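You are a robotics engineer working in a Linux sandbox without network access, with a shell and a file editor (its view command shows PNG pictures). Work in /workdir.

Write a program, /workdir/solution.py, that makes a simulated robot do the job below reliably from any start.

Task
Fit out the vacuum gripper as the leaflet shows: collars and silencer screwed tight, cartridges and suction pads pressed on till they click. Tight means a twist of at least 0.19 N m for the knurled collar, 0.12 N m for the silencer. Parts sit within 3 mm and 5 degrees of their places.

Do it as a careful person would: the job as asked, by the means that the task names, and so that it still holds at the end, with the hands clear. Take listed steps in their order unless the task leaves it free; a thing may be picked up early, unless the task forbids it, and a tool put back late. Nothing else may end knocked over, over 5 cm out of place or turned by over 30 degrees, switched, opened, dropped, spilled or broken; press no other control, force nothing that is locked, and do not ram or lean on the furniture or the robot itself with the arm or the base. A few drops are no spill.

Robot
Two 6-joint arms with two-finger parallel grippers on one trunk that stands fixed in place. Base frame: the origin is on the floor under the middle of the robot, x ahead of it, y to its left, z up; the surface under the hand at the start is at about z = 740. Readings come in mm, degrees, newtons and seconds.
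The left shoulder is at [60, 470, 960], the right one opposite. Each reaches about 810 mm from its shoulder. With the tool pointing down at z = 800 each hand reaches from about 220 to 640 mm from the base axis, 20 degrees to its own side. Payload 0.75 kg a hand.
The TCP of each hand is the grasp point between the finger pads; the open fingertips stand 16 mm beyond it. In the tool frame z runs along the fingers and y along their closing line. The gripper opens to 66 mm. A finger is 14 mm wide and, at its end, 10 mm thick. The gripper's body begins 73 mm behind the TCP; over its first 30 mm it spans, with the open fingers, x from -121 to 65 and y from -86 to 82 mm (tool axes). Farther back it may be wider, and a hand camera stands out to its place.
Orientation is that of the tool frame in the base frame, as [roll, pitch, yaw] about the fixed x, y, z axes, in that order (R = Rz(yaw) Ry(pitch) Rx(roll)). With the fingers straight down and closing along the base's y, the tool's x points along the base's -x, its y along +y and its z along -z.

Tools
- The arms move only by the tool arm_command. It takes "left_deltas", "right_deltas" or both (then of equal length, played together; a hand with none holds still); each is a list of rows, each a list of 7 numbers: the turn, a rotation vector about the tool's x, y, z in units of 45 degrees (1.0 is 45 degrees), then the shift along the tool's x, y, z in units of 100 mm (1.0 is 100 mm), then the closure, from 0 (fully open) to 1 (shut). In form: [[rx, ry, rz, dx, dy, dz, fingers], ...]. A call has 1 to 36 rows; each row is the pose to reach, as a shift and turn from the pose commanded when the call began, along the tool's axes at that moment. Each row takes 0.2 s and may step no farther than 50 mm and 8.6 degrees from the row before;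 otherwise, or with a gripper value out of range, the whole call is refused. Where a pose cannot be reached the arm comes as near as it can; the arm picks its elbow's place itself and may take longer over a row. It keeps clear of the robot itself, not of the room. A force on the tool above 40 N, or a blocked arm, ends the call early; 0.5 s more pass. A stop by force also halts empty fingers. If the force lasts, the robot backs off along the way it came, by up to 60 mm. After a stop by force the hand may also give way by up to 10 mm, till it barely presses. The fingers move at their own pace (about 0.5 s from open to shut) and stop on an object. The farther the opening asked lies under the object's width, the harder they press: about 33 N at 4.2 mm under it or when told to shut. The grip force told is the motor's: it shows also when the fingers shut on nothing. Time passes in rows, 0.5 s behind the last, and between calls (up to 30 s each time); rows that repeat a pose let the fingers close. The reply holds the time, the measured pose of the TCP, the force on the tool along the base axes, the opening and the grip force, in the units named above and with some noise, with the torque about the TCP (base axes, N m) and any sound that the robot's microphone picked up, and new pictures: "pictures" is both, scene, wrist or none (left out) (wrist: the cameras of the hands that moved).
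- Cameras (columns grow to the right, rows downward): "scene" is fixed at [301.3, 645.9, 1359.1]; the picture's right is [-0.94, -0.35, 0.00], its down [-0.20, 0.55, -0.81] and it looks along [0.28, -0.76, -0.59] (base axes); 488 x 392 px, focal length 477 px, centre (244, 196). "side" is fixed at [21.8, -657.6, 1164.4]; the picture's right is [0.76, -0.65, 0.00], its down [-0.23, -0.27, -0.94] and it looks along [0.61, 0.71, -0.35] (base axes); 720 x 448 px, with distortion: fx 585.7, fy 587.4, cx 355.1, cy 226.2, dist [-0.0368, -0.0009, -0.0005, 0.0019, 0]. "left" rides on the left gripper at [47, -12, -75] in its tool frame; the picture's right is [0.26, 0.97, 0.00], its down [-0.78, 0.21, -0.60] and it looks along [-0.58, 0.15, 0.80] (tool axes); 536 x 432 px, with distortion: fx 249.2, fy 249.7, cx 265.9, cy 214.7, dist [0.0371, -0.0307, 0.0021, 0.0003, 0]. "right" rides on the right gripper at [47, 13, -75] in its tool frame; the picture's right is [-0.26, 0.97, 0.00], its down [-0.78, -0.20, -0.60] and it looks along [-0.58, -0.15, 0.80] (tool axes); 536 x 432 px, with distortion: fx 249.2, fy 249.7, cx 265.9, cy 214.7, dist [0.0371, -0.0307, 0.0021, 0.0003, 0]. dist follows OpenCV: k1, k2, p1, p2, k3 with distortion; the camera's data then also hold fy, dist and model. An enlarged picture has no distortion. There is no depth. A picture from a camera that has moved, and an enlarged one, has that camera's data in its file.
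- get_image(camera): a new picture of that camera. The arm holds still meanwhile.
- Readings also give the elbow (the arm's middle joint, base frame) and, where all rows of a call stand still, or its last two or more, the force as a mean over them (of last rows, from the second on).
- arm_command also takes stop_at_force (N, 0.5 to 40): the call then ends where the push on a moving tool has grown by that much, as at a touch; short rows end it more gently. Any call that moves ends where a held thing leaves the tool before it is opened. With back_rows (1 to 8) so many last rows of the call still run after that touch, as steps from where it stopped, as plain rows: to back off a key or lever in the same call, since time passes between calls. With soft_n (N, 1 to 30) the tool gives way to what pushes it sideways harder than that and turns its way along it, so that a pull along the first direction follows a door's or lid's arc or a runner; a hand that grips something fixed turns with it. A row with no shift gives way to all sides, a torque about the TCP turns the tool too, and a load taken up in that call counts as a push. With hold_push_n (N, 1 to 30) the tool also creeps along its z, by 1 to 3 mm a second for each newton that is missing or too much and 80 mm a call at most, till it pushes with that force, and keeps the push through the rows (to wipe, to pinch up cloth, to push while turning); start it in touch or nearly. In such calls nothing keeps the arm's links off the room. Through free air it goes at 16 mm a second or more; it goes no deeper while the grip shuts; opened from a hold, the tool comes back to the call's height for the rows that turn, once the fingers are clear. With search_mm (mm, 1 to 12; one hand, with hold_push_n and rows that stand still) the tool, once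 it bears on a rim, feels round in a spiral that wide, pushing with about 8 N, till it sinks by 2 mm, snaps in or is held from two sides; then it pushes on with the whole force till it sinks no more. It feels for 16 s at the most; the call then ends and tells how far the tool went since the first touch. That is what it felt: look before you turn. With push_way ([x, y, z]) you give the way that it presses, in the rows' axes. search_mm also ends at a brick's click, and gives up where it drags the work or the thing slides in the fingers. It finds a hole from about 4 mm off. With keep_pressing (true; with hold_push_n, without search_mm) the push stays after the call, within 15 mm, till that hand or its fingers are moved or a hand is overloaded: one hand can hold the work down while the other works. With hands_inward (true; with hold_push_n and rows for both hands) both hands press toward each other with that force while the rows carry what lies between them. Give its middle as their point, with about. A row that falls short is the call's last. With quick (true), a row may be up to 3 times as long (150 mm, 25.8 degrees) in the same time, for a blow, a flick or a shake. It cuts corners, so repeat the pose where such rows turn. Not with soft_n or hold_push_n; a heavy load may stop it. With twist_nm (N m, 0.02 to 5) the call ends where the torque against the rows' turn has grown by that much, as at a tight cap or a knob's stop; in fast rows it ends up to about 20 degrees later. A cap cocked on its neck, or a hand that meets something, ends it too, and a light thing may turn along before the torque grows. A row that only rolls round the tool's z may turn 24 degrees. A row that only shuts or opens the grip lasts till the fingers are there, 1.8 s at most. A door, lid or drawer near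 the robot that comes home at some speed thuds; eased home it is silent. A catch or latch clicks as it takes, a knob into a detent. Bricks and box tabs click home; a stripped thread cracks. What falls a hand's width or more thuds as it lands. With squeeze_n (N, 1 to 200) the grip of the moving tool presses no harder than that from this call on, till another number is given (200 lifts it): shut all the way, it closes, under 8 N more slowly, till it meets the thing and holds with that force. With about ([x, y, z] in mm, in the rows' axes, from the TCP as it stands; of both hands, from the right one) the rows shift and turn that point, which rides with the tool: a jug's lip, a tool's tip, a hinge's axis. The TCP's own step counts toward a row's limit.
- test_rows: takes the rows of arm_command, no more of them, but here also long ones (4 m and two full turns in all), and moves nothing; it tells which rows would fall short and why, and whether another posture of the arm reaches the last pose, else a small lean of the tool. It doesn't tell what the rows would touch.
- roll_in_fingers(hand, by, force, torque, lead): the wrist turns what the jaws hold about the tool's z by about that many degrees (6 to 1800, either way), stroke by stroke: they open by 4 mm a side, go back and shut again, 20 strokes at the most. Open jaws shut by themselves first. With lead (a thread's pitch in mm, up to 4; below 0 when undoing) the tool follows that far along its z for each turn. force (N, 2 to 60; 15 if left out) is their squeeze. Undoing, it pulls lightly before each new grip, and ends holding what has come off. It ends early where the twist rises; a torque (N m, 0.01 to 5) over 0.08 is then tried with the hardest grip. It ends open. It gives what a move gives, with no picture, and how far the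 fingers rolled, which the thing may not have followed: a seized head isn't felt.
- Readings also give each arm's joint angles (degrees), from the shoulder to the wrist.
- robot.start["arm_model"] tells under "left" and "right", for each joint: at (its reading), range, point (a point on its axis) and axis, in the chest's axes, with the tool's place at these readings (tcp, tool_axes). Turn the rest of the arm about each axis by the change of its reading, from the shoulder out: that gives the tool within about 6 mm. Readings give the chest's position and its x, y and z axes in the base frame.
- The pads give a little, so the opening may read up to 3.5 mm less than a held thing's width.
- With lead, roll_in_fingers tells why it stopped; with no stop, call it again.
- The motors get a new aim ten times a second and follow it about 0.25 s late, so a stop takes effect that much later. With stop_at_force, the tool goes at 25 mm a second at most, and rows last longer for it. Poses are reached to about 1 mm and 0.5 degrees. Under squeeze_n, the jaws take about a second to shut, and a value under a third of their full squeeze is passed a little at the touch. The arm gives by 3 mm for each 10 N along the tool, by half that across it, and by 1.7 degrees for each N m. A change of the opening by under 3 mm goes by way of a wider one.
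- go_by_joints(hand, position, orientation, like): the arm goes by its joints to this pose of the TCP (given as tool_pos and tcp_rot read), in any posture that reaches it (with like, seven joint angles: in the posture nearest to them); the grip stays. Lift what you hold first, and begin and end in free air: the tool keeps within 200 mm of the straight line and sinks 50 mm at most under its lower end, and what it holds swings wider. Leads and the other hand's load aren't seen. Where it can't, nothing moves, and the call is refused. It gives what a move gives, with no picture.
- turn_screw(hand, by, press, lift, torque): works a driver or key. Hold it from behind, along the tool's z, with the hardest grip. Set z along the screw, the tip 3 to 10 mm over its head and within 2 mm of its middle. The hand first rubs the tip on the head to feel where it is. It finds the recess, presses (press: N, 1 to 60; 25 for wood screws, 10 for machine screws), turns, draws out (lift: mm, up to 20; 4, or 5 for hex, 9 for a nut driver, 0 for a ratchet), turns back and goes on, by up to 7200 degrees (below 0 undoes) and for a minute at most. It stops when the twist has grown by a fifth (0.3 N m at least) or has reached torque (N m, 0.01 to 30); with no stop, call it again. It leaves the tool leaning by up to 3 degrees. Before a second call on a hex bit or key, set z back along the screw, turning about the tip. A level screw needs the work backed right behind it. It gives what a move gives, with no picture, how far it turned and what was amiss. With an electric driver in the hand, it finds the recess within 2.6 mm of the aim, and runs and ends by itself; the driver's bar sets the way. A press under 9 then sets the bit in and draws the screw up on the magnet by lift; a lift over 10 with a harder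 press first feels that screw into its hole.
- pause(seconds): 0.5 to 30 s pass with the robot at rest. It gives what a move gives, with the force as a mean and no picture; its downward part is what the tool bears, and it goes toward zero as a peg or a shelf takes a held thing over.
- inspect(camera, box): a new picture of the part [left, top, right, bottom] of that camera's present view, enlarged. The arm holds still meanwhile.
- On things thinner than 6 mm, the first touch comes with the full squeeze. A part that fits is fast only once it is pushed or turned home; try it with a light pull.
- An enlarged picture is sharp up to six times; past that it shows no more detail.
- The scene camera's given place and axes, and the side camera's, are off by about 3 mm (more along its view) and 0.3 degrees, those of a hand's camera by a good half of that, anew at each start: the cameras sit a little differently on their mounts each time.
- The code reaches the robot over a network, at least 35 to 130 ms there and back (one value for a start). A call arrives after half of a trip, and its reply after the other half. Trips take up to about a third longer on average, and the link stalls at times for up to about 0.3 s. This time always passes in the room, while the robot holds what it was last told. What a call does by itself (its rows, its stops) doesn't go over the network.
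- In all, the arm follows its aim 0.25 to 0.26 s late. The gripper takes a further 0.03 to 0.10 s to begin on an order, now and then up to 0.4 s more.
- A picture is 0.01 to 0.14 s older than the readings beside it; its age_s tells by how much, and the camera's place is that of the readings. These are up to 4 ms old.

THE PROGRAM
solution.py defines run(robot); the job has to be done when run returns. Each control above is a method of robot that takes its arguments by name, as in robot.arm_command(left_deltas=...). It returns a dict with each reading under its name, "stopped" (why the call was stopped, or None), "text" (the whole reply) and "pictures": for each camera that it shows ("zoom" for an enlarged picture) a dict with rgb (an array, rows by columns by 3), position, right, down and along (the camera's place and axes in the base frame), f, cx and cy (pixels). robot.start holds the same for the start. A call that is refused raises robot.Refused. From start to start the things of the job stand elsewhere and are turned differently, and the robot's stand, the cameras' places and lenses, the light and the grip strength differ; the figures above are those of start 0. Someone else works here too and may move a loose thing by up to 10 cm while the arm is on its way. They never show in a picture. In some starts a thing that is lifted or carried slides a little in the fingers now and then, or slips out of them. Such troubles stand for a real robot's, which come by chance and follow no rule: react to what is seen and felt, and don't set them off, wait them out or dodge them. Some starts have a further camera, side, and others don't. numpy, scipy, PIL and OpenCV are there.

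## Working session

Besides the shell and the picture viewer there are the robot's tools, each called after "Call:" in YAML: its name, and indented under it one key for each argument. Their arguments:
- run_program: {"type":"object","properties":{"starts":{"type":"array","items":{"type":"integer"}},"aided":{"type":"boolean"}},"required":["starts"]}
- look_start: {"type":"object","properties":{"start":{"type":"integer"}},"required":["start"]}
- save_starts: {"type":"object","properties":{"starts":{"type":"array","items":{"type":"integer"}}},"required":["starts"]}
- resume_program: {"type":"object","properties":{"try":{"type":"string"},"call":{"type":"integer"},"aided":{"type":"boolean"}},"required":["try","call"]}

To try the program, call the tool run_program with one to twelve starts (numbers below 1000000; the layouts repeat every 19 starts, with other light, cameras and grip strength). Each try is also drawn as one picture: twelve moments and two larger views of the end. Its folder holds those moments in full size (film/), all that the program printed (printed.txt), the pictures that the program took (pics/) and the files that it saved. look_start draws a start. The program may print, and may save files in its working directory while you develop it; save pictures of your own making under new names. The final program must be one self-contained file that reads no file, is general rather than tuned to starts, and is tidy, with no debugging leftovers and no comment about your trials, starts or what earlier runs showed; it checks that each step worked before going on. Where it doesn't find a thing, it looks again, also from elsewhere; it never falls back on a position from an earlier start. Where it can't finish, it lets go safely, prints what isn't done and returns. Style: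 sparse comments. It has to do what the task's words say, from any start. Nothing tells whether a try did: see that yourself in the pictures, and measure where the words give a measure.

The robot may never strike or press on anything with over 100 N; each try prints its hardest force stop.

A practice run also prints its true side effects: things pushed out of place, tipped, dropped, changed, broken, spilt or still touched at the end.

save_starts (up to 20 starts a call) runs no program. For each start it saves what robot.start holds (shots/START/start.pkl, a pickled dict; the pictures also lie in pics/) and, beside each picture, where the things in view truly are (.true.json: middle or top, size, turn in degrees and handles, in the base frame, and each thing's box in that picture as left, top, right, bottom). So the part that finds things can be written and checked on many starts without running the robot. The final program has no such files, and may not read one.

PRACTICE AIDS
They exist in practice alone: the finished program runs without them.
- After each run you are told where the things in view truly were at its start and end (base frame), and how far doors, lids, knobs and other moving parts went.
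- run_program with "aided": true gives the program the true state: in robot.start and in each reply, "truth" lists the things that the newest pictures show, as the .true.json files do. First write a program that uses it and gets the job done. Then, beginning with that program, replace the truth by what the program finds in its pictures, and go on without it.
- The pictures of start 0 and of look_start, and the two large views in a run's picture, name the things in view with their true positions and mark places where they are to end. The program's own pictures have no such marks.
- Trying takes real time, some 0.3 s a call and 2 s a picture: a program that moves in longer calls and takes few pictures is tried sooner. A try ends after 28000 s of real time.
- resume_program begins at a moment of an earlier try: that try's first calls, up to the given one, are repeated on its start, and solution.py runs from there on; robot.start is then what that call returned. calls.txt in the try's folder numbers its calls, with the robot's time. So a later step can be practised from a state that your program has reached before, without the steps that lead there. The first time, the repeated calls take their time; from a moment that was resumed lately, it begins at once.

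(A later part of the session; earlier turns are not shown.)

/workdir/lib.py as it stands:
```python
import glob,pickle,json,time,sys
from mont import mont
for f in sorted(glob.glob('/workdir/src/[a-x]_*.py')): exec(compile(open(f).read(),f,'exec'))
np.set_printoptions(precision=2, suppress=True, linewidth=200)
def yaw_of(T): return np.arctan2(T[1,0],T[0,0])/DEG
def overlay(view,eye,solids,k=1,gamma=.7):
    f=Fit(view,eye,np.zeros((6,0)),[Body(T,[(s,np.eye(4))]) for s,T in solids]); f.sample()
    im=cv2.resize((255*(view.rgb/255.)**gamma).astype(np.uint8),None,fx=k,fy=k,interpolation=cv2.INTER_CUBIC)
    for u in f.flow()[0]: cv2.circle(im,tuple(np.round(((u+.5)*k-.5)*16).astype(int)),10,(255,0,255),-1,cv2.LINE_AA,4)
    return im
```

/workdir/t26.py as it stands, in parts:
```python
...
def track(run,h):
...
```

```bash
cd /workdir && cut -d' ' -f3- runs/014_start0/out.txt | head -30; cut -d' ' -f3- runs/014_start9/out.txt | head -30
```

```text
400 old 6 z+0.4 t+0.5 up(4.2 2) | 9 z-0.3 t+0.8 up(3.0 6) | 9 z+2.2 t+0.4 up(4.7 4) | 9 z+0.8 t+0.9 up(4.2 2)
400 l0 3 z+0.5 t+0.1 up(3.7 1) | 6 z+0.9 t+0.2 up(2.8 4) | 3 z-0.3 t+0.8 up(3.5 2) | 2 z-1.0 t+0.7 up(6.7 0)
400 l.6 5 z+1.9 t+0.2 up(1.7 8) | 4 z+1.5 t+0.5 up(0.9 8) | 6 z+2.3 t+0.2 up(1.1 8) | 4 z+0.2 t+0.6 up(0.5 8)
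400 l1 2 z-1.3 t+1.2 up(2.3 14) | 9 z+1.6 t+0.5 up(2.1 12) | 2 z+0.5 t+0.4 up(0.7 13) | 4 z+2.3 t+0.6 up(0.3 14)
530 old 2 z+0.2 t+0.5 up(3.4 0) | 3 z+0.7 t+0.3 up(4.2 0) | 3 z-0.2 t+0.1 up(4.9 -1) | 9 z+1.1 t+0.4 up(3.3 1)
530 l0 9 z+2.0 t+0.7 up(6.2 -1) | 9 z+2.5 t+0.4 up(3.1 5) | 3 z-0.7 t+0.2 up(1.5 0) | 5 z+2.1 t+0.4 up(3.0 0)
530 l.6 8 z+0.2 t+0.1 up(3.5 4) | 8 z+1.1 t+0.1 up(0.7 10) | 4 z+1.6 t+0.3 up(3.4 5) | 3 z-0.2 t+0.4 up(2.8 5)
530 l1 5 z+1.1 t+0.4 up(1.3 13) | 9 z+1.1 t+0.3 up(0.4 12) | 3 z+0.7 t+0.2 up(2.0 8) | 2 z-1.3 t+0.8 up(0.7 11)
580 old 5 z+1.6 t-0.3 up(2.3 7) | 5 z+2.9 t+0.1 up(1.9 5) | 9 z-3.2 t+0.9 up(4.2 -1) | 7 z+1.0 t-0.6 up(0.9 6)
580 l0 9 z-0.5 t-1.2 up(2.8 -2) | 5 z+1.8 t-0.9 up(2.3 -2) | 5 z+2.1 t-1.2 up(3.4 -1) | 8 z+2.6 t-1.2 up(0.1 5)
580 l.6 9 z+3.9 t-0.7 up(0.4 11) | 4 z+0.7 t-1.2 up(2.4 3) | 3 z+1.0 t-0.5 up(2.5 0) | 9 z+2.6 t-0.9 up(1.8 4)
580 l1 9 z+5.9 t-1.2 up(1.3 5) | 4 z+1.6 t-0.6 up(2.1 6) | 5 z+1.8 t-0.8 up(2.1 8) | 3 z-0.3 t+0.1 up(1.9 7)
590 old 6 z+1.3 t-0.4 up(2.4 4) | 5 z+2.0 t+0.4 up(1.1 4) | 4 z-1.1 t-0.1 up(2.1 1) | 8 z-0.5 t+0.9 up(1.0 4)
590 l0 9 z-0.4 t-0.3 up(3.6 -2) | 3 z+0.3 t-1.0 up(3.1 -0) | 9 z+3.5 t-0.3 up(1.7 4) | 6 z+2.5 t-1.1 up(2.8 -3)
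590 l.6 6 z+2.6 t-0.9 up(2.3 1) | 3 z+1.1 t-0.6 up(1.6 3) | 4 z+0.7 t-0.6 up(0.7 5) | 9 z+5.1 t-1.6 up(0.5 12)
590 l1 6 z+2.4 t-0.5 up(2.2 3) | 4 z+1.6 t-1.8 up(2.8 6) | 6 z+2.7 t+0.3 up(0.1 18) | 4 z+2.9 t-1.8 up(1.7 1)
598 old 9 z+2.4 t+0.8 up(0.6 9) | 4 z-1.2 t+0.9 up(0.8 4) | 3 z+0.6 t-0.4 up(0.5 10) | 3 z+1.7 t+0.5 up(3.2 0)
598 l0 3 z+2.1 t-0.4 up(2.7 -1) | 8 z+1.9 t-0.1 up(1.1 1) | 5 z+0.6 t-0.3 up(2.1 3) | 3 z+1.5 t-0.3 up(2.1 3)
598 l.6 6 z+3.0 t-0.2 up(1.4 8) | 5 z+1.0 t-0.3 up(2.1 0) | 4 z+2.7 t-0.6 up(2.4 3) | 2 z-1.3 t-0.1 up(1.0 1)
598 l1 9 z+0.3 t-0.8 up(4.1 1) | 7 z-0.1 t-0.1 up(0.1 13) | 5 z-0.1 t-1.1 up(5.2 -4) | 5 z+2.3 t-1.5 up(0.6 9)
400 old 6 z+2.0 t+0.7 up(4.9 2) | 4 z+2.4 t+0.4 up(4.5 2) | 3 z-0.4 t+0.0 up(5.3 1) | 3 z+0.3 t+0.3 up(5.7 1)
400 l0 5 z+0.7 t+0.2 up(5.7 2) | 3 z-0.7 t+0.3 up(4.9 0) | 5 z+0.3 t+0.4 up(5.0 2) | 4 z+0.3 t+0.3 up(6.1 2)
400 l.6 5 z+1.3 t+0.3 up(2.2 8) | 3 z+1.0 t+0.3 up(0.9 8) | 2 z-1.1 t+0.3 up(2.3 7) | 3 z+0.7 t+0.7 up(1.2 8)
400 l1 4 z+0.5 t+1.4 up(0.7 12) | 3 z+0.6 t+0.7 up(0.9 12) | 2 z-0.7 t+0.1 up(0.8 14) | 2 z-0.8 t+0.3 up(0.0 13)
530 old 3 z+0.4 t+0.2 up(4.4 -0) | 3 z-0.5 t+0.5 up(3.4 0) | 5 z+2.2 t+0.5 up(2.3 3) | 9 z+1.3 t+0.5 up(2.8 3)
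530 l0 4 z-0.2 t+0.8 up(3.4 0) | 3 z-0.1 t+0.3 up(3.5 0) | 4 z+1.3 t+0.2 up(3.8 0) | 2 z-1.5 t+0.1 up(3.4 0)
530 l.6 4 z+2.7 t+0.3 up(4.3 4) | 5 z+1.8 t+0.3 up(0.5 5) | 2 z-1.0 t+0.3 up(1.7 5) | 2 z-1.0 t+0.2 up(5.0 2)
530 l1 5 z+2.2 t+0.4 up(2.4 12) | 9 z-0.2 t+1.3 up(3.1 9) | 6 z+1.3 t+0.2 up(3.7 7) | 8 z+1.7 t+0.4 up(1.1 9)
580 old 5 z+1.8 t-0.2 up(0.1 8) | 2 z-1.4 t+0.0 up(4.0 2) | 1 z+0.3 t-0.5 up(3.0 4) | 3 z-0.1 t+0.2 up(3.2 2)
580 l0 8 z+1.5 t-1.6 up(0.7 1) | 9 z+5.4 t-0.9 up(1.7 7) | 9 z+4.1 t-0.6 up(0.8 7) | 4 z+1.7 t-1.1 up(0.0 -0)
580 l.6 3 z+2.5 t-0.9 up(2.7 2) | 6 z+0.2 t-1.9 up(0.4 5) | 2 z+2.5 t-0.1 up(1.7 5) | 3 z+0.6 t-0.8 up(2.7 0)
580 l1 2 z-0.6 t-0.7 up(1.3 6) | 3 z-0.0 t-0.2 up(2.0 7) | 2 z-1.5 t-0.9 up(0.7 9) | 3 z-0.1 t-0.7 up(0.8 10)
590 old 5 z+2.0 t-0.3 up(0.5 11) | 1 z+2.2 t-0.3 up(3.1 4) | 9 z+3.6 t-0.5 up(0.8 8) | 8 z-0.6 t-0.3 up(0.2 7)
590 l0 2 z-1.3 t-0.3 up(0.7 -2) | 9 z+5.6 t-1.3 up(3.1 1) | 8 z+2.5 t-0.1 up(1.4 -1) | 9 z+5.7 t-1.5 up(1.0 5)
590 l.6 9 z+1.3 t-0.4 up(0.7 9) | 2 z-1.2 t-0.6 up(1.0 4) | 9 z+1.4 t-1.0 up(2.1 2) | 3 z-0.0 t-1.1 up(1.1 6)
590 l1 3 z+2.9 t-0.0 up(2.1 6) | 3 z+1.0 t-2.0 up(3.1 1) | 8 z+0.1 t+0.4 up(0.7 12) | 9 z-10.2 t-0.9 up(2.9 5)
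598 old 9 z-2.1 t-0.0 up(1.1 15) | 9 z+12.0 t+0.3 up(1.1 13) | 9 z+0.9 t-0.3 up(0.2 13) | 9 z-1.9 t-0.6 up(1.7 9)
598 l0 6 z+0.5 t-0.2 up(2.2 -1) | 9 z+1.1 t-0.2 up(0.4 1) | 9 z+3.8 t-1.4 up(1.0 9) | 6 z+1.6 t-0.2 up(1.3 6)
598 l.6 4 z+1.5 t-0.2 up(2.8 -3) | 9 z+4.6 t+0.1 up(0.5 8) | 9 z-2.4 t-0.6 up(2.3 6) | 8 z+1.9 t-0.1 up(0.5 19)
598 l1 2 z-0.6 t-0.7 up(2.3 6) | 8 z+2.2 t-0.3 up(1.0 15) | 3 z+0.8 t-0.6 up(0.8 9) | 9 z-3.9 t-1.1 up(1.7 13)
```

```bash
cd /workdir && cat > t28.py <<'E'
from t26 import *
o=track('014_start0','left')
for lo,hi in ((300,325),(425,445)):
  for d in o[lo:hi]:
    k=[0,1,2,4]; print(d['n'],d['rows'],'%.0f'%d['stretch'],'dc',d['dc'][k],'dq',d['dq'][k].round(1),'off',(d['qc']-d['q'])[k])
import matplotlib
E
python3 t28.py 2>&1 | head -46
```

```text
301 2 576 dc [ 0.17 -0.14  0.75 -0.6 ] dq [ 0.   0.   0.2 -0.4] off [ 0.2  -1.55  3.39 -2.59]
302 2 576 dc [ 0.02 -0.56 -1.25  1.82] dq [0.1 0.  0.  1.1] off [ 0.12 -2.12  2.14 -1.88]
303 6 593 dc [  0.35   0.71 -10.79  10.86] dq [  0.2   0.4 -12.4  11.3] off [ 0.27 -1.81  3.74 -2.32]
304 5 582 dc [-0.4   0.89  6.99 -7.09] dq [ 0.  -0.6  8.7 -7.8] off [-0.14 -0.31  2.04 -1.6 ]
305 2 582 dc [ 0.01  1.41 -0.37 -1.04] dq [ 0.   1.1  0.1 -1.2] off [-0.12 -0.01  1.57 -1.44]
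306 2 582 dc [ 0.02  0.72  0.28 -1.  ] dq [ 0.   1.4 -0.2 -0.5] off [-0.11 -0.69  2.05 -1.94]
307 2 583 dc [-0.    0.34 -0.87  0.52] dq [ 0.   0.5 -1.1  0.3] off [-0.11 -0.85  2.29 -1.72]
308 2 583 dc [-0.   -0.39  0.75 -0.36] dq [ 0.  -0.1  0.1 -0.1] off [-0.11 -1.14  2.94 -1.98]
309 2 582 dc [-0.   -0.43  0.81 -0.39] dq [ 0.   0.   0.6 -0.3] off [-0.11 -1.56  3.15 -2.06]
310 2 582 dc [-0.   -0.07 -0.26  0.32] dq [0.  0.  0.4 0. ] off [-0.11 -1.63  2.49 -1.74]
311 2 584 dc [ 0.    0.42 -1.41  0.99] dq [ 0.   0.1 -1.2  0.9] off [-0.11 -1.31  2.28 -1.65]
312 2 586 dc [ 0.02 -0.34 -1.65  1.99] dq [ 0.   0.1 -1.4  1.8] off [-0.1  -1.75  2.03 -1.46]
313 6 594 dc [ 0.01 -2.84 -5.32  6.92] dq [-0.1 -1.3 -7.   7.6] off [ 0.01 -3.29  3.71 -2.14]
314 4 585 dc [ 0.28 -0.39  7.57 -7.51] dq [ 0.2 -0.7  7.6 -6.9] off [ 0.1  -2.98  3.68 -2.74]
315 2 583 dc [-0.19  1.17 -0.06 -0.36] dq [ 0.  -0.1  1.2 -1.2] off [-0.09 -1.71  2.42 -1.9 ]
316 2 584 dc [-0.16  1.17 -0.04 -0.48] dq [ 0.   0.4 -0.5  0. ] off [-0.25 -0.94  2.88 -2.38]
317 2 584 dc [-0.16  1.14 -0.05 -0.12] dq [-0.1  1.6 -0.5  0. ] off [-0.31 -1.4   3.33 -2.5 ]
318 2 584 dc [-0.14  0.1  -0.01  0.11] dq [-0.1  0.   0.  -0.1] off [-0.35 -1.3   3.32 -2.29]
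319 2 584 dc [-0.05  0.1  -0.01  0.2 ] dq [-0.1 -0.1  0.4 -0.2] off [-0.3  -1.11  2.92 -1.88]
320 2 584 dc [0.13 0.03 0.   0.05] dq [-0.1  0.3 -0.1  0.4] off [-0.07 -1.38  3.02 -2.23]
321 2 584 dc [ 0.13 -0.1   0.01 -0.29] dq [ 0.   0.  -0.1 -0.1] off [ 0.06 -1.48  3.12 -2.42]
322 2 584 dc [ 0.13  0.01  0.   -0.15] dq [0. 0. 0. 0.] off [ 0.19 -1.47  3.13 -2.57]
323 2 585 dc [ 0.13  0.01  0.   -0.15] dq [ 0.1  0.1 -0.6  0.2] off [ 0.22 -1.55  3.73 -2.92]
324 2 585 dc [ 0.04  0.02 -0.    0.24] dq [ 0.1  0.   0.  -0.2] off [ 0.16 -1.54  3.73 -2.48]
325 2 585 dc [ 0.02 -1.19  0.07  0.6 ] dq [0.  0.1 0.1 0.6] off [ 0.18 -2.83  3.7  -2.49]
426 8 601 dc [ -0.27   4.55 -12.72  -4.16] dq [ -0.2   4.8 -17.4  -1.7] off [ 0.11 -3.63  8.06 -5.12]
427 5 592 dc [ 0.26  2.3   6.01 -6.7 ] dq [ 0.2  0.2  9.8 -9.1] off [ 0.17 -1.53  4.27 -2.72]
428 2 591 dc [-0.04  0.38  1.24 -1.61] dq [ 0.   0.5  1.  -1.5] off [ 0.13 -1.65  4.51 -2.84]
429 2 590 dc [-0.03 -0.03  0.54 -0.51] dq [ 0.1 -0.1  1.4 -1. ] off [-0.   -1.58  3.64 -2.34]
430 2 590 dc [-0.11  0.41 -1.13  0.72] dq [ 0.   0.2 -0.6  0.4] off [-0.11 -1.37  3.11 -2.03]
431 2 591 dc [-0.11  0.25 -0.71  0.46] dq [ 0.   0.1 -0.4  0.4] off [-0.21 -1.22  2.81 -1.97]
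432 2 592 dc [-0.1   0.3  -0.6   0.29] dq [-0.1  0.6 -1.3  0.6] off [-0.22 -1.52  3.51 -2.28]
433 2 592 dc [-0.03 -0.32  0.62 -0.3 ] dq [0.  0.  0.1 0. ] off [-0.24 -1.84  4.03 -2.58]
434 2 594 dc [ 0.02 -0.43 -1.47  1.9 ] dq [-0.1  0.3 -1.6  2.2] off [-0.13 -2.56  4.16 -2.89]
435 6 600 dc [ 0.36 -3.96 -4.61  6.44] dq [ 0.  -1.5 -6.5  7.2] off [ 0.23 -5.02  6.05 -3.65]
436 4 595 dc [-0.04  2.42  5.34 -6.5 ] dq [ 0.1 -0.6  5.8 -6.4] off [ 0.09 -2.01  5.59 -3.75]
437 2 588 dc [-0.14 -0.88  3.99 -3.12] dq [ 0.  -0.4  5.6 -4. ] off [-0.05 -2.48  3.98 -2.87]
438 2 589 dc [-0.13  0.96 -1.32  0.36] dq [ 0.   0.1 -0.6  0. ] off [-0.18 -1.63  3.27 -2.52]
439 2 589 dc [-0.14  0.38  0.23 -0.61] dq [-0.1  0.   0.1 -0.6] off [-0.22 -1.25  3.4  -2.53]
440 2 588 dc [-0.03 -0.13  1.27 -1.14] dq [ 0.  -0.1  1.  -1. ] off [-0.25 -1.28  3.67 -2.67]
441 2 586 dc [-0.03 -0.14  0.72 -0.57] dq [-0.1  0.   0.9 -0.7] off [-0.18 -1.42  3.48 -2.54]
442 2 588 dc [ 0.02 -0.59 -1.18  1.76] dq [ 0.   0.1 -1.2  1.7] off [-0.16 -2.11  3.5  -2.48]
443 6 599 dc [ 0.49 -0.46 -8.74  9.5 ] dq [  0.1   0.8 -11.1  10.8] off [ 0.22 -3.36  5.86 -3.78]
444 4 595 dc [-0.03  1.7   5.04 -6.41] dq [ 0.   0.4  5.4 -6.6] off [ 0.19 -2.06  5.5  -3.58]
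445 2 591 dc [-0.1  -0.34  2.95 -2.62] dq [ 0.  -0.3  3.5 -2.8] off [ 0.09 -2.09  4.95 -3.4 ]
Traceback (most recent call last):
```

```bash
cd /workdir; ls; ls src; wc -l src/*.py dev.py e6.py; cat build.sh
```

```text
G.pkl
__pycache__
base0.py
build.sh
calib_shapes.py
dev.py
e0.py
e1.py
e2.py
e3.py
e4.py
e5.py
e6.py
e7.py
hp.pkl
kin0.py
lib.py
mont.py
o1.txt
o2.txt
par.pkl
par2.pkl
pics
replay.py
runs
shots
showlog.py
sl.py
so.sh
solution.py
src
start0
t1.py
t10.py
t11.py
t12.py
t13.py
t14.py
t15.py
t16.py
t17.py
t18.py
t19.py
t2.py
t20.py
t21.py
t22.py
t23.py
t24.py
t25.py
t26.py
t27.py
t28.py
t3.py
t4.py
t5.py
t6.py
t7.py
t8.py
t9.py
tools.py
v
a_head.py
b_shape.py
c_model.py
d_see.py
e_hunt.py
f_arm.py
g_bench.py
h_plan.py
i_hand.py
j_job.py
   59 src/a_head.py
   92 src/b_shape.py
  153 src/c_model.py
  220 src/d_see.py
   48 src/e_hunt.py
  207 src/f_arm.py
  111 src/g_bench.py
   88 src/h_plan.py
  184 src/i_hand.py
  100 src/j_job.py
   67 dev.py
   29 e6.py
 1358 total
#!/bin/bash
# usage: build.sh [extra files]
cd /workdir; cat src/[a-x]_*.py "$@" > solution.py; python3 -m py_compile solution.py && wc -l solution.py
```

```bash
cd /workdir; cat src/a_head.py src/b_shape.py src/c_model.py
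```

```text
"""Fits out the vacuum gripper: silencer, cartridges, sleeves, collars, suction pads."""
from dataclasses import dataclass
from functools import lru_cache

import cv2
import numpy as np
from scipy.spatial.transform import Rotation

cv2.setNumThreads(1)
UP = np.array([0.0, 0.0, 1.0])
DEG = np.pi / 180


def rot(v):
    return cv2.Rodrigues(np.asarray(v, float))[0]


def rotvec(R):
    return Rotation.from_matrix(R).as_rotvec()


def frame(R=None, p=(0, 0, 0)):
    T = np.eye(4)
    if R is not None:
        T[:3, :3] = R
    T[:3, 3] = p
    return T


def inv(T):
    return frame(T[:3, :3].T, -T[:3, :3].T @ T[:3, 3])


def apply(T, P):
    return np.asarray(P, float) @ T[:3, :3].T + T[:3, 3]


def nudge(T, d):
    """Shift by d[:3] and turn by d[3:] about the frame's own origin, in outer axes."""
    return frame(rot(d[3:]) @ T[:3, :3], T[:3, 3] + d[:3])


def gap(A, B):
    """The nudge that takes B to A."""
    return np.r_[A[:3, 3] - B[:3, 3], rotvec(A[:3, :3] @ B[:3, :3].T)]


def flat(x, y, yaw=0.0, z=0.0):
    return frame(rot(UP * yaw), (x, y, z))


def unit(v):
    return v / np.maximum(np.linalg.norm(v, axis=-1, keepdims=True), 1e-9)


def first(row):
    return row[0]


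# ---------------------------------------------------------------- shapes

class Shape:
    """Boxes and turned solids, with points along the edges that a camera can see."""

    def __init__(self):
        self.edges = np.zeros((0, 7))
        self.boxes = np.zeros((0, 6))
        self.cones = np.zeros((0, 7))
        self.blocks = np.zeros((0, 6))
        self.tints = []

    def mark(self, P, tangent, weight):
        rows = np.c_[P, np.broadcast_to(tangent, P.shape), np.full(len(P), weight)]
        self.edges = np.vstack([self.edges, rows])

    def line(self, a, b, n, weight):
        a, b = np.array(a, float), np.array(b, float)
        self.mark(a + ((np.arange(n) + 0.5) / n)[:, None] * (b - a), unit(b - a), weight)

    def box(self, lo, hi, counts, weight):
        self.boxes = np.vstack([self.boxes, np.r_[lo, hi]])
        for k, n in enumerate(counts):
            i, j = (k + 1) % 3, (k + 2) % 3
            for u in (lo[i], hi[i]):
                for v in (lo[j], hi[j]):
                    a, b = np.array(lo, float), np.array(hi, float)
                    a[i] = b[i] = u
                    a[j] = b[j] = v
                    if n:
                        self.line(a, b, n, weight)
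        return self

    def circle(self, r, z, n, weight=1.0, at=(0, 0)):
        a = (np.arange(n) + 0.5) * 2 * np.pi / n
        c, s = np.cos(a), np.sin(a)
        self.mark(np.c_[at[0] + r * c, at[1] + r * s, np.full(n, z)], np.c_[-s, c, 0 * a], weight)
        return self

    def cone(self, r0, z0, r1, z1, n, at=(0, 0)):
        self.cones = np.vstack([self.cones, [at[0], at[1], r0, z0, r1, z1, n]])
        return self

    def tint(self, hue, point):
        self.tints.append((hue, point))
        return self

    def outline(self, eye):
        """Edge points, tangents and weights, with the silhouettes seen from eye."""
        cones = np.repeat(self.cones, self.cones[:, 6].astype(int), axis=0)
        if not len(cones):
            return self.edges
        x, y, r0, z0, r1, z1, _ = cones.T
        u = np.concatenate([(np.arange(n) + 0.5) / max(n, 1) for n in self.cones[:, 6].astype(int)])
        r, z, slope = r0 + u * (r1 - r0), z0 + u * (z1 - z0), (r1 - r0) / (z1 - z0)
        cos = (r + slope * (eye[2] - z)) / np.hypot(eye[0] - x, eye[1] - y)
        rows = [self.edges]
        for side in (-1, 1):
            a = np.arctan2(eye[1] - y, eye[0] - x) + side * np.arccos(np.clip(cos, -1, 1))
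            c, s = np.cos(a), np.sin(a)
            rows.append(np.c_[x + r * c, y + r * s, z, unit(np.c_[slope * c, slope * s, 1 + 0 * c]),
                              abs(cos) < 0.85])
        return np.vstack(rows)

    def distance(self, P):
        """How far each point lies outside the shape."""
        x, y, r0, z0, r1, z1, _ = self.cones.T
        side = np.hypot(P[:, :1] - x, P[:, 1:2] - y) - np.maximum(r0, r1)
        round_ones = np.stack([side, np.maximum(z0 - P[:, 2:], P[:, 2:] - z1), 0 * side - 99], 2)
        b = np.vstack([self.boxes, self.blocks])
        d = np.concatenate([np.maximum(b[:, :3] - P[:, None], P[:, None] - b[:, 3:]), round_ones], 1)
        return (np.linalg.norm(np.maximum(d, 0), axis=2) + np.minimum(d.max(2), 0)).min(1)

    def hides(self, P, eye, skin=0.25):
        """Which of the points P lie behind this shape, seen from eye."""
        d = eye - P
        d = np.where(abs(d) < 1e-6, 1e-6, d)
        hidden = np.zeros(len(P), bool)
        for b in self.boxes:
            t0, t1 = (b[:3] + skin - P) / d, (b[3:] - skin - P) / d
            hidden |= np.maximum(np.minimum(t0, t1).max(1), 0) < np.minimum(np.maximum(t0, t1).min(1), 1)
        if len(self.cones):
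            x, y, r0, z0, r1, z1, _ = self.cones.T
            t0, t1 = (z0 + skin - P[:, 2:]) / d[:, 2:], (z1 - skin - P[:, 2:]) / d[:, 2:]
            lo, hi = np.maximum(np.minimum(t0, t1), 0), np.minimum(np.maximum(t0, t1), 1)
            ex, ey, dx, dy = P[:, :1] - x, P[:, 1:2] - y, d[:, :1], d[:, 1:2]
            t = np.clip(-(ex * dx + ey * dy) / (dx * dx + dy * dy), lo, hi)
            r = r0 + (r1 - r0) * (P[:, 2:] + t * d[:, 2:] - z0) / (z1 - z0) - skin
            hidden |= ((lo < hi) & ((ex + t * dx) ** 2 + (ey + t * dy) ** 2 < r * r)).any(1)
        return hidden


# ---------------------------------------------------------------- the things of the job (mm)

TABLE = 740.0
TOP = 64.0
POSTS = [(x, y) for y in (88, -88) for x in (50, -50)]
RED, ORANGE, BRASS, YELLOW, BLUE = 1, 19, 43, 52, 219
HERE = np.eye(4)


def frame_shape():
    s = Shape().box((-22, -74, TOP - 22), (22, 74, TOP - 0.5), (0, 30, 0), 0.7)
    s.box((-49.3, -59.6, 0), (49.3, 59.6, 8), (18, 20, 0), 0.5).cone(24, 8, 24, 42, 0)
    s.box((-67.8, 73.5, TOP - 18), (67.8, 102.8, TOP), (26, 6, 4), 0.7)
    s.box((-67.8, -102.8, TOP - 18), (67.8, -73.5, TOP), (26, 6, 4), 0.7)
    for at in POSTS:
        s.cone(4.9, TOP, 4.9, TOP + 35.5, 12, at).circle(4.9, TOP, 14, 0.7, at)
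        s.cone(4.0, TOP + 41, 1.9, TOP + 48.2, 4, at).circle(1.9, TOP + 48.2, 10, 0.7, at)
    for hue, y, bore in ((RED, 44, 9.1), (YELLOW, -44, 6.5)):
        s.circle(13.3, TOP + 0.2, 36, 1.5, (0, y)).circle(bore, TOP + 0.2, 24, 1.0, (0, y))
        for x in (-11, 11):
            s.tint(hue, (x, y, TOP)).tint(hue, (0, y + x, TOP))
    return s.circle(5.1, TOP - 0.7, 16)


def ring_shape(r, h, hue):
    s = Shape().cone(r, 0, r, h, int(h / 3)).tint(hue, (0, 0, h / 2))
    return s.circle(r - 0.4, 0, 26).circle(r - 0.4, h, 26).circle(5, h, 16, 0.6)


def pad_shape(lip, ridge):
    s = Shape().cone(8, 0, 8, 11, 4).circle(8, 0, 20).cone(ridge - 5, 11, ridge - 5, 35, 0)
    for z in (16.4, 24.8):
        s.cone(ridge, z - 1, ridge, z + 1, 0).circle(ridge, z, 36)
    return s.cone(lip, 35, lip, 36, 0).circle(lip, 36, 44)


def cartridge_shape(h, stub, hue):
    s = Shape().cone(stub, 0, stub, 16, 4).cone(10.3, 16, 10.3, h - 1.5, 8).tint(hue, (0, 0, h - 8))
    return s.circle(10.3, 16, 26).circle(8.6, h, 26, 0.6).circle(3.8, h, 14)


def silencer_shape():
    s = Shape().cone(4.9, 0, 4.9, 8, 3).cone(9, 8, 9, 14, 0).cone(10, 14, 10, 50.5, 12)
    return s.circle(7.6, 52, 26, 0.6).circle(10, 14, 26, 0.5)


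def leaflet_shape():
    s = Shape()
    s.line((0, -210, 2), (0, 210, 2), 50, 1.0)
    for y in (-210, 210):
        s.line((0, y, 2), (150, y, 262), 25, 1.0)
    s.blocks = np.array([(0.577 * z - 5, -215, z, 260, 215, z + 22) for z in range(0, 264, 22)], float)
    return s


SHAPES = {
    "frame": frame_shape(),
    "leaflet": leaflet_shape(),
    "sleeve board": Shape().box((-114.5, -64.5, 0), (114.5, 64.5, 14.2), (40, 24, 3), 0.6),
    "pad board": Shape().box((-114.4, -74.5, 0), (51, 74.5, 14), (30, 26, 3), 0.6)
    .box((51, -74.5, 0), (114.4, 74.5, 26), (12, 26, 4), 0.6),
    "sleeve": ring_shape(9.5, 22, BLUE),
    "collar": ring_shape(12.5, 12, BRASS),
    "large pad": pad_shape(21, 19.2),
    "small pad": pad_shape(15, 13.7).tint(ORANGE, (0, 0, 30)),
    "ejector": cartridge_shape(42, 7.5, RED),
    "filter": cartridge_shape(36, 6, YELLOW),
    "silencer": silencer_shape(),
}
STOCK = {
    "sleeve board": [("collar" if x < 0 else "sleeve", x, y, 14) for x in (-84, -28, 28, 84) for y in (-30, 30)],
    "pad board": [("large pad", -78, -36, 14), ("large pad", -4, 36, 14), ("small pad", -78, 36, 14),
                  ("small pad", -4, -36, 14), ("ejector", 80, 48, 10), ("silencer", 80, 0, 18),
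                  ("filter", 80, -48, 10)],
}

LEAFLET = [("silencer", (0, 0)), ("ejector", (0, 44)), ("filter", (0, -44))] + [
    (kind, at) for kind, posts in (("sleeve", POSTS), ("collar", POSTS), ("large pad", POSTS[:2]),
                                   ("small pad", POSTS[2:])) for at in posts]


@dataclass
class Part:
    """Sizes of a part, and the heights of its foot over the fixture as it goes on."""
    width: float
    height: float
    pinch: float
    mouth: float
    rest: float
    home: float
    clicks: bool = False
    pitch: float = 0.0
    turn_at: float = 0.0
    light: float = 0.0
    twist: float = 0.0

    @property
    def turns(self):
        return (self.rest - self.home) / self.pitch


PARTS = {
    "silencer": Part(20, 52, 24, 0, -3, -8, pitch=1.0, turn_at=42, light=18, twist=0.17),
    "ejector": Part(20.6, 42, 24, 0, -16, -16, clicks=True),
    "filter": Part(20.6, 36, 22, 0, -16, -16, clicks=True),
    "sleeve": Part(19, 22, 8, 48, 0, 0),
    "collar": Part(25, 12, 5, 48, 31, 22, pitch=1.5, turn_at=3, light=9, twist=0.28),
    "large pad": Part(42, 36, 15, 48, 36, 36, clicks=True),
    "small pad": Part(30, 36, 15, 48, 36, 36, clicks=True),
}

# Edges of one finger, in tool axes from the middle of the opening; the tips pinch at PINCH.
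TIP_NEAR, TIP_FAR, TIP_SLOT = (8.28, 0.28, 17.72), (-1.51, -0.12, 16.32), (1.87, 1.97, -0.94)
FINGER_EDGES = [(TIP_FAR, TIP_NEAR, 6), (TIP_FAR, (-17.98, 4.44, -30), 22), (TIP_NEAR, (17.04, 5.49, -30), 14),
                (TIP_NEAR, (17.7, 22.37, -30), 20), (TIP_SLOT, (7.86, 4.69, -30), 12),
                (TIP_SLOT, (-8.04, 4.64, -30), 12)]
FINGER_SECTIONS = [(17.7, -1.8, 8.5, 0, 2), (-36, -20.5, 19.5, 4.5, 25), (-46, -30, 28, 5, 26), (-70, -30, 28, 6, 26)]
PINCH = np.array([3.0, 0.0, 16.5])


def finger_shape(opening):
    s = Shape()
    for side in (-1, 1):
        for a, b, n in FINGER_EDGES:
            s.line(*((np.array([a, b]) + [0, opening / 2, 0]) * [1, side, 1]), n, 1.0)
    return s


def finger_pieces(opening):
    """The corners of the convex pieces of both fingers."""
    return [np.array([(x, side * (opening / 2 + y), z) for z, *xy in piece for x in xy[:2] for y in xy[2:]])
            for side in (-1, 1) for piece in (FINGER_SECTIONS[:2], FINGER_SECTIONS[1:])]


@lru_cache(maxsize=None)
def hand_points(hand, opening):
    """Points all over the gripper, each with the room that it is to keep."""
    side = 1 if hand == "right" else -1
    boxes = [(-25, -86, -103, 25, 86, -72), (-38, -50, -103, 38, 50, -96), (42, 0, -95, 66, 28 * side, -70),
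             (-125, -23, -145, -65, 23, -95), (-65, -23, -145, 35, 23, -110)]
    slices = []
    for x0, y0, z0, x1, y1, z1 in boxes:
        slices += [(z, x0, x1, y0, y1, 9) for z in np.linspace(z0, z1, 4)]
    sections = np.array(FINGER_SECTIONS[::-1])
    for z in np.r_[17.7:-73:-6]:
        x0, x1, y0, y1 = (np.interp(z, sections[:, 0], sections[:, k]) for k in range(1, 5))
        slices += [(z, x0, x1, way * (opening / 2 + y0), way * (opening / 2 + y1), 8) for way in (-1, 1)]
    P = np.array([(x, y, z) for z, x0, x1, y0, y1, step in slices
                  for x in np.linspace(x0, x1, int(abs(x1 - x0) / step) + 2)
                  for y in np.linspace(y0, y1, int(abs(y1 - y0) / step) + 2)])
    return P, np.interp(P[:, 2], (-70, 0, 12), (10, 3, 0))
```

```bash
cd /workdir; cat src/d_see.py src/e_hunt.py
```

```text
# ---------------------------------------------------------------- seeing

class View:
    """One picture with its lens."""

    def __init__(self, pic):
        self.rgb = pic["rgb"]
        self.focal = np.array([pic["f"], pic.get("fy", pic["f"])])
        self.centre = np.array([pic["cx"], pic["cy"]]) - 0.5
        self.dist = pic.get("dist", [0] * 5)
        u, _, vt = np.linalg.svd(np.array([pic["right"], pic["down"], pic["along"]], float).T)
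        self.pose = frame(u @ vt, pic["position"])
        self.size = np.array(self.rgb.shape[1::-1])
        self.tone = cv2.GaussianBlur(np.sqrt(self.rgb.astype(np.float32) + 12), (0, 0), 0.7)
        self.maps, self.hues = None, {}

    def pixels(self, Q):
        x, y = (Q[:, :2] / np.maximum(Q[:, 2:], 1.0)).T
        k1, k2, p1, p2, k3 = self.dist
        r2 = np.minimum(x * x + y * y, 2.5)
        g = 1 + r2 * (k1 + r2 * (k2 + r2 * k3))
        return self.focal * np.c_[x * g + 2 * p1 * x * y + p2 * (r2 + 2 * x * x),
                                  y * g + p1 * (r2 + 2 * y * y) + 2 * p2 * x * y] + self.centre

    def tint_map(self, hue):
        """A half-size map of where the picture has this hue."""
        if hue not in self.hues:
            h, s, v = cv2.split(cv2.cvtColor(self.rgb.astype(np.float32) / 255, cv2.COLOR_RGB2HSV))
            like = np.exp(-0.5 * (((h - hue + 180) % 360 - 180) / 9) ** 2) * np.clip((s - 0.25) / 0.2, 0, 1)
            like = cv2.dilate(cv2.blur(like * (v > 0.12), (2, 2)), np.ones((5, 5), np.uint8))
            self.hues[hue] = np.pad(like[::2, ::2], 1)
        return self.hues[hue]

    def tinted(self, hue, Q):
        at = (self.pixels(Q) / 2 + 1).astype(np.float32)[None]
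        return cv2.remap(self.tint_map(hue), at, None, cv2.INTER_LINEAR)[0]

    def crossings(self, uv, normal, reach):
        """Offsets and strengths of the edges met along each normal."""
        steps = np.arange(-reach - 1, reach + 2)[None, :, None] * normal[:, None]
        along = np.c_[-normal[:, 1], normal[:, 0]]
        strip = sum(cv2.remap(self.tone, ((uv + o * along)[:, None] + steps).astype(np.float32), None,
                              cv2.INTER_LINEAR, borderMode=cv2.BORDER_REPLICATE) for o in (-1.2, 0, 1.2))
        g = np.linalg.norm(strip[:, 2:] - strip[:, :-2], axis=2) / 3
        a, b, c = g[:, :-2], g[:, 1:-1], g[:, 2:]
        peak = (b > a) & (b >= c)
        offset = np.arange(1 - reach, reach) + peak * 0.5 * (a - c) / np.minimum(a - 2 * b + c, -1e-6)
        strength = peak * b * b / (b * b + 0.6)
        keep = np.argsort(-strength, axis=1)[:, :6]
        return np.take_along_axis(offset, keep, 1), np.take_along_axis(strength, keep, 1)

    def edge_maps(self):
        """Half-size maps of edge strength for six directions, less their clutter."""
        if self.maps is None:
            gx, gy = (cv2.Sobel(self.tone, cv2.CV_32F, *o, scale=0.25) for o in ((1, 0), (0, 1)))
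            xx, yy, xy = (gx * gx).sum(2), (gy * gy).sum(2), (gx * gy).sum(2)
            size, angle = np.hypot(xx - yy, 2 * xy), np.arctan2(2 * xy, xx - yy)
            maps = []
            for k in range(6):
                m = size / (size + 1.2) * np.maximum(np.cos(angle - k * np.pi / 3), 0) ** 2
                m = cv2.dilate(m.astype(np.float32), np.ones((3, 3), np.uint8))[::2, ::2]
                maps.append(np.pad(cv2.GaussianBlur(m, (0, 0), 1.0) - cv2.GaussianBlur(m, (0, 0), 6), 1))
            self.maps = np.array(maps)
        return self.maps


class Body:
    """Shapes that move together. free holds, as columns, the nudges it may be off by (one sigma)."""

    def __init__(self, pose, items, free=None):
        self.pose, self.items = pose, items
        self.free = np.zeros((6, 0)) if free is None else free


def on_table(shift, turn=0.0):
    return np.diag([shift, shift, 0, 0, 0, turn * DEG])[:, [0, 1, 5]]


def behind_fingers(Q, fingers, margin):
    """Which points (camera axes) the convex pieces of the fingers cover."""
    xy = Q[:, :2] / np.maximum(Q[:, 2:], 1.0)
    covered = np.zeros(len(Q), bool)
    for V in fingers:
        H = cv2.convexHull((V[:, :2] / V[:, 2:]).astype(np.float32))[:, 0].astype(float)
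        side = unit(np.roll(H, -1, 0) - H)
        out = np.c_[side[:, 1], -side[:, 0]]
        covered |= (xy @ out.T - (H * out).sum(1) < margin).all(1)
    return covered


class Fit:
    """Lays the edges of some bodies onto a picture, by moving the camera and the bodies."""

    def __init__(self, view, eye, free, bodies, screens=(), fingers=(), margin=0.02):
        self.view, self.eye0, self.bodies = view, eye, bodies
        self.frees = [free] + [b.free for b in bodies]
        self.cuts = np.cumsum([0] + [f.shape[1] for f in self.frees])
        self.screens, self.fingers, self.margin = list(screens), fingers, margin
        self.put(np.zeros(self.cuts[-1]))
        self.score, self.spread = 0.0, np.eye(self.cuts[-1])
        self.hits = self.weights = np.zeros(0)
        self.owner = np.zeros((0, 2), int)

    def put(self, x):
        self.x = x
        moves = [f @ x[a:b] for f, a, b in zip(self.frees, self.cuts, self.cuts[1:])]
        self.eye = nudge(self.eye0, moves[0])
        self.poses = [nudge(b.pose, m) for b, m in zip(self.bodies, moves[1:])]

    def sample(self):
        """Picks the edge points that are in plain view."""
        view, eye, to_eye = self.view, self.eye[:3, 3], inv(self.eye)
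        solids, rows = list(self.screens), [np.zeros((0, 9))]
        for i, (body, pose) in enumerate(zip(self.bodies, self.poses)):
            for j, (shape, place) in enumerate(body.items):
                solids.append((shape, pose @ place))
                e = shape.outline(apply(inv(pose @ place), eye))
                e = e[e[:, 6] > 0]
                rows.append(np.c_[apply(place, e[:, :3]), e[:, 3:6] @ place[:3, :3].T, e[:, 6],
                                  np.full(len(e), i), np.full(len(e), j)])
        self.take(np.vstack(rows))
        P = self.placed()[0]
        Q = apply(to_eye, P)
        uv = view.pixels(Q)
        seen = (Q[:, 2] > 20) & (uv > 4).all(1) & (uv < view.size - 5).all(1)
        seen &= ~behind_fingers(Q, self.fingers, self.margin)
        for shape, pose in solids:
            k, back = np.flatnonzero(seen), inv(pose)
            seen[k] = ~shape.hides(apply(back, P[k]), apply(back, eye))
        self.take(self.rows[seen])
        return len(self.rows) >= 12

    def take(self, rows):
        self.rows, self.weights, self.owner = rows, rows[:, 6], rows[:, 7:].astype(int)
        self.hits = np.zeros(len(rows))

    def placed(self):
        T = np.array(self.poses)[self.owner[:, 0]]
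        arm, tangent = (np.einsum("nij,nj->ni", T[:, :3, :3], self.rows[:, k:k + 3]) for k in (0, 3))
        return arm + T[:, :3, 3], tangent, arm

    def flow(self):
        """Pixels of the points, their normals, and how they move with each unknown."""
        P, tangent, arm = self.placed()
        to_eye = inv(self.eye)
        Q = apply(to_eye, P)
        uv = self.view.pixels(Q)
        G = np.stack([(self.view.pixels(Q + 0.01 * a) - uv) / 0.01 for a in self.eye[:3, :3]], 2)
        t = unit(np.einsum("nij,nj->ni", G, tangent))
        J = np.zeros((len(P), 2, len(self.x)))
        for i, (free, a, b) in enumerate(zip(self.frees, self.cuts, self.cuts[1:])):
            if b > a:
                k = self.owner[:, 0] == i - 1 if i else slice(None)
                lever = arm[k] if i else P - self.eye[:3, 3]
                J[k, :, a:b] = (1 if i else -1) * np.concatenate([G[k], np.cross(lever[:, None], G[k])], 2) @ free
        return uv, np.c_[t[:, 1], -t[:, 0]], J

    def settle(self, widths):
        uv, normal, J = self.flow()
        offsets, strengths = self.view.crossings(uv, normal, int(2.2 * widths[0]) + 2)
        J = np.einsum("ni,nij->nj", normal, J)
        step = np.zeros(len(self.x))
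        for width in widths:
            miss = offsets - (J @ step)[:, None]
            w = strengths * np.exp(-0.5 * (miss / width) ** 2)
            self.hits = w.max(1)
            w *= (self.weights / (w.sum(1) + 0.25) / max(width, 1.5) ** 2)[:, None]
            H = J.T @ (J * w.sum(1)[:, None]) + np.eye(len(step))
            step = np.linalg.solve(H, J.T @ (w * offsets).sum(1) - self.x)
        self.spread = np.linalg.inv(H)
        self.put(self.x + step)
        self.score = float(self.hits @ self.weights / self.weights.sum())

    def guesses(self, count):
        """The best places on a grid along the directions in which the picture is least sure."""
        uv, normal, J = (a[::1 + len(self.rows) // 350] for a in self.flow())
        _, size, ways = np.linalg.svd(J.reshape(-1, J.shape[2]) / np.sqrt(len(J)), full_matrices=False)
        steps = np.ceil(2.8 * size[:4] / 3.5).astype(int)
        while np.prod(2 * steps + 1) > 7000:
            steps = np.floor(steps * 0.9).astype(int)
        grid = np.stack(np.meshgrid(*[np.arange(-n, n + 1) * 2.8 / max(n, 1) for n in steps]), -1)
        grid = grid.reshape(-1, len(steps))
        grid = grid[(grid ** 2).sum(1) < 11] @ ways[:len(steps)]
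        maps = self.view.edge_maps()
        at = (uv / 2 + 1.5).astype(np.float32) + np.tensordot(grid.astype(np.float32) / 2, J.astype(np.float32), (1, 2))
        col, row = (np.clip(at[..., k], 0, maps.shape[2 - k] - 1).astype(np.int32) for k in (0, 1))
        way = np.round(np.arctan2(normal[:, 1], normal[:, 0]) * 6 / np.pi).astype(int) % 6
        worth = maps[way, row, col].mean(1) - 0.002 * (grid ** 2).sum(1)
        found = []
        for _ in range(count):
            k = worth.argmax()
            if np.isfinite(worth[k]):
                found.append(self.x + grid[k])
            worth[np.linalg.norm((grid - grid[k]) @ ways.T * size, axis=1) < 8] = -np.inf
        return found

    def run(self, tries=3):
        if not self.sample():
            return self
        results = []
        for x in [self.x] + (self.guesses(tries) if tries else []):
            self.put(x)
            self.settle((5, 4, 3, 2.5, 2))
            self.settle((2.5, 2, 1.5, 1.2))
            results.append((self.score - 0.002 * self.x @ self.x, len(results), self.x))
        self.put(max(results)[2])
        self.score = 0.0
        if self.sample():
            self.settle((2.5, 2, 1.5, 1.2))
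            self.settle((1.2, 1.0, 1.0))
        return self.run(8) if 0 < tries < 8 and self.score < 0.55 else self

    def support(self, body, item=None):
        """The share of a body's, or of one item's, edges that the picture bears out, and their number."""
        k = self.owner[:, 0] == body
        if item is not None:
            k &= self.owner[:, 1] == item
        return float(self.hits[k] @ self.weights[k] / max(self.weights[k].sum(), 1e-6)), int(k.sum())


def hunt(view, items, centre, span, yaws, count, step=4.0):
    """The likeliest poses on the table of a body, within span of centre."""
    to_eye, eye = inv(view.pose), view.pose[:3, 3]
    (fx, fy), (cx, cy) = view.focal, view.centre
    lens = np.array([[fx / 2, 0, cx / 2 + 1], [0, fy / 2, cy / 2 + 1], [0, 0, 1]]) @ to_eye[:3]
    size = tuple(int(2 * s / step) + 1 for s in span)
    corner = np.array([-span[0], -span[1], 0])

    def swept(image, point):
        H = lens @ np.c_[[step, 0, 0, 0], [0, step, 0, 0], np.r_[point + corner, 1]]
        return cv2.warpPerspective(image, H, size, flags=cv2.WARP_INVERSE_MAP | cv2.INTER_LINEAR)

    worth = np.zeros((len(yaws), size[1], size[0]), np.float32)
    for total, yaw in zip(worth, yaws):
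        pose = flat(centre[0], centre[1], yaw, TABLE)
        placed = [(shape, pose @ place) for shape, place in items]
        edges = [(T, s.outline(apply(inv(T), eye))) for s, T in placed]
        E = np.vstack([np.c_[apply(T, e[:, :3]), e[:, 3:6] @ T[:3, :3].T][e[:, 6] > 0] for T, e in edges])
        for shape, T in placed:
            E = E[~shape.hides(apply(inv(T), E[:, :3]), apply(inv(T), eye))]
        E = E[::1 + len(E) // 130]
        way = view.pixels(apply(to_eye, E[:, :3] + E[:, 3:])) - view.pixels(apply(to_eye, E[:, :3]))
        for point, k in zip(E[:, :3], np.round(np.arctan2(-way[:, 0], way[:, 1]) * 6 / np.pi).astype(int) % 6):
            total += swept(view.edge_maps()[k], point) / len(E)
        tints = [(hue, apply(T, point)) for shape, T in placed for hue, point in shape.tints]
        for hue, point in tints:
            total += swept(view.tint_map(hue), point) * 0.2 / max(len(tints), 4)
    found = []
    for _ in range(count):
        k, row, col = np.unravel_index(worth.argmax(), worth.shape)
        found.append(flat(centre[0] - span[0] + col * step, centre[1] - span[1] + row * step, yaws[k], TABLE))
        near = np.cos(np.asarray(yaws) - yaws[k]) > np.cos(20 * DEG)
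        worth[near, max(row - 4, 0):row + 5, max(col - 4, 0):col + 5] = -1
    return found


def find(view, items, centre, span, yaws):
    """The pose of a body in a fixed camera's picture, and how well the picture bears it out."""
    best = (0.0, None)
    for pose in hunt(view, items, centre, span, yaws, 4):
        fit = Fit(view, view.pose, np.zeros((6, 0)), [Body(pose, items, on_table(5, 3))]).run(0)
        tints = [view.tinted(hue, apply(inv(view.pose) @ fit.poses[0] @ place, [point]))[0]
                 for shape, place in items for hue, point in shape.tints]
        score = fit.score + 0.3 * (np.mean(tints) - 0.8 if tints else 0)
        best = max(best, (score, fit.poses[0]), key=first)
    return best
```

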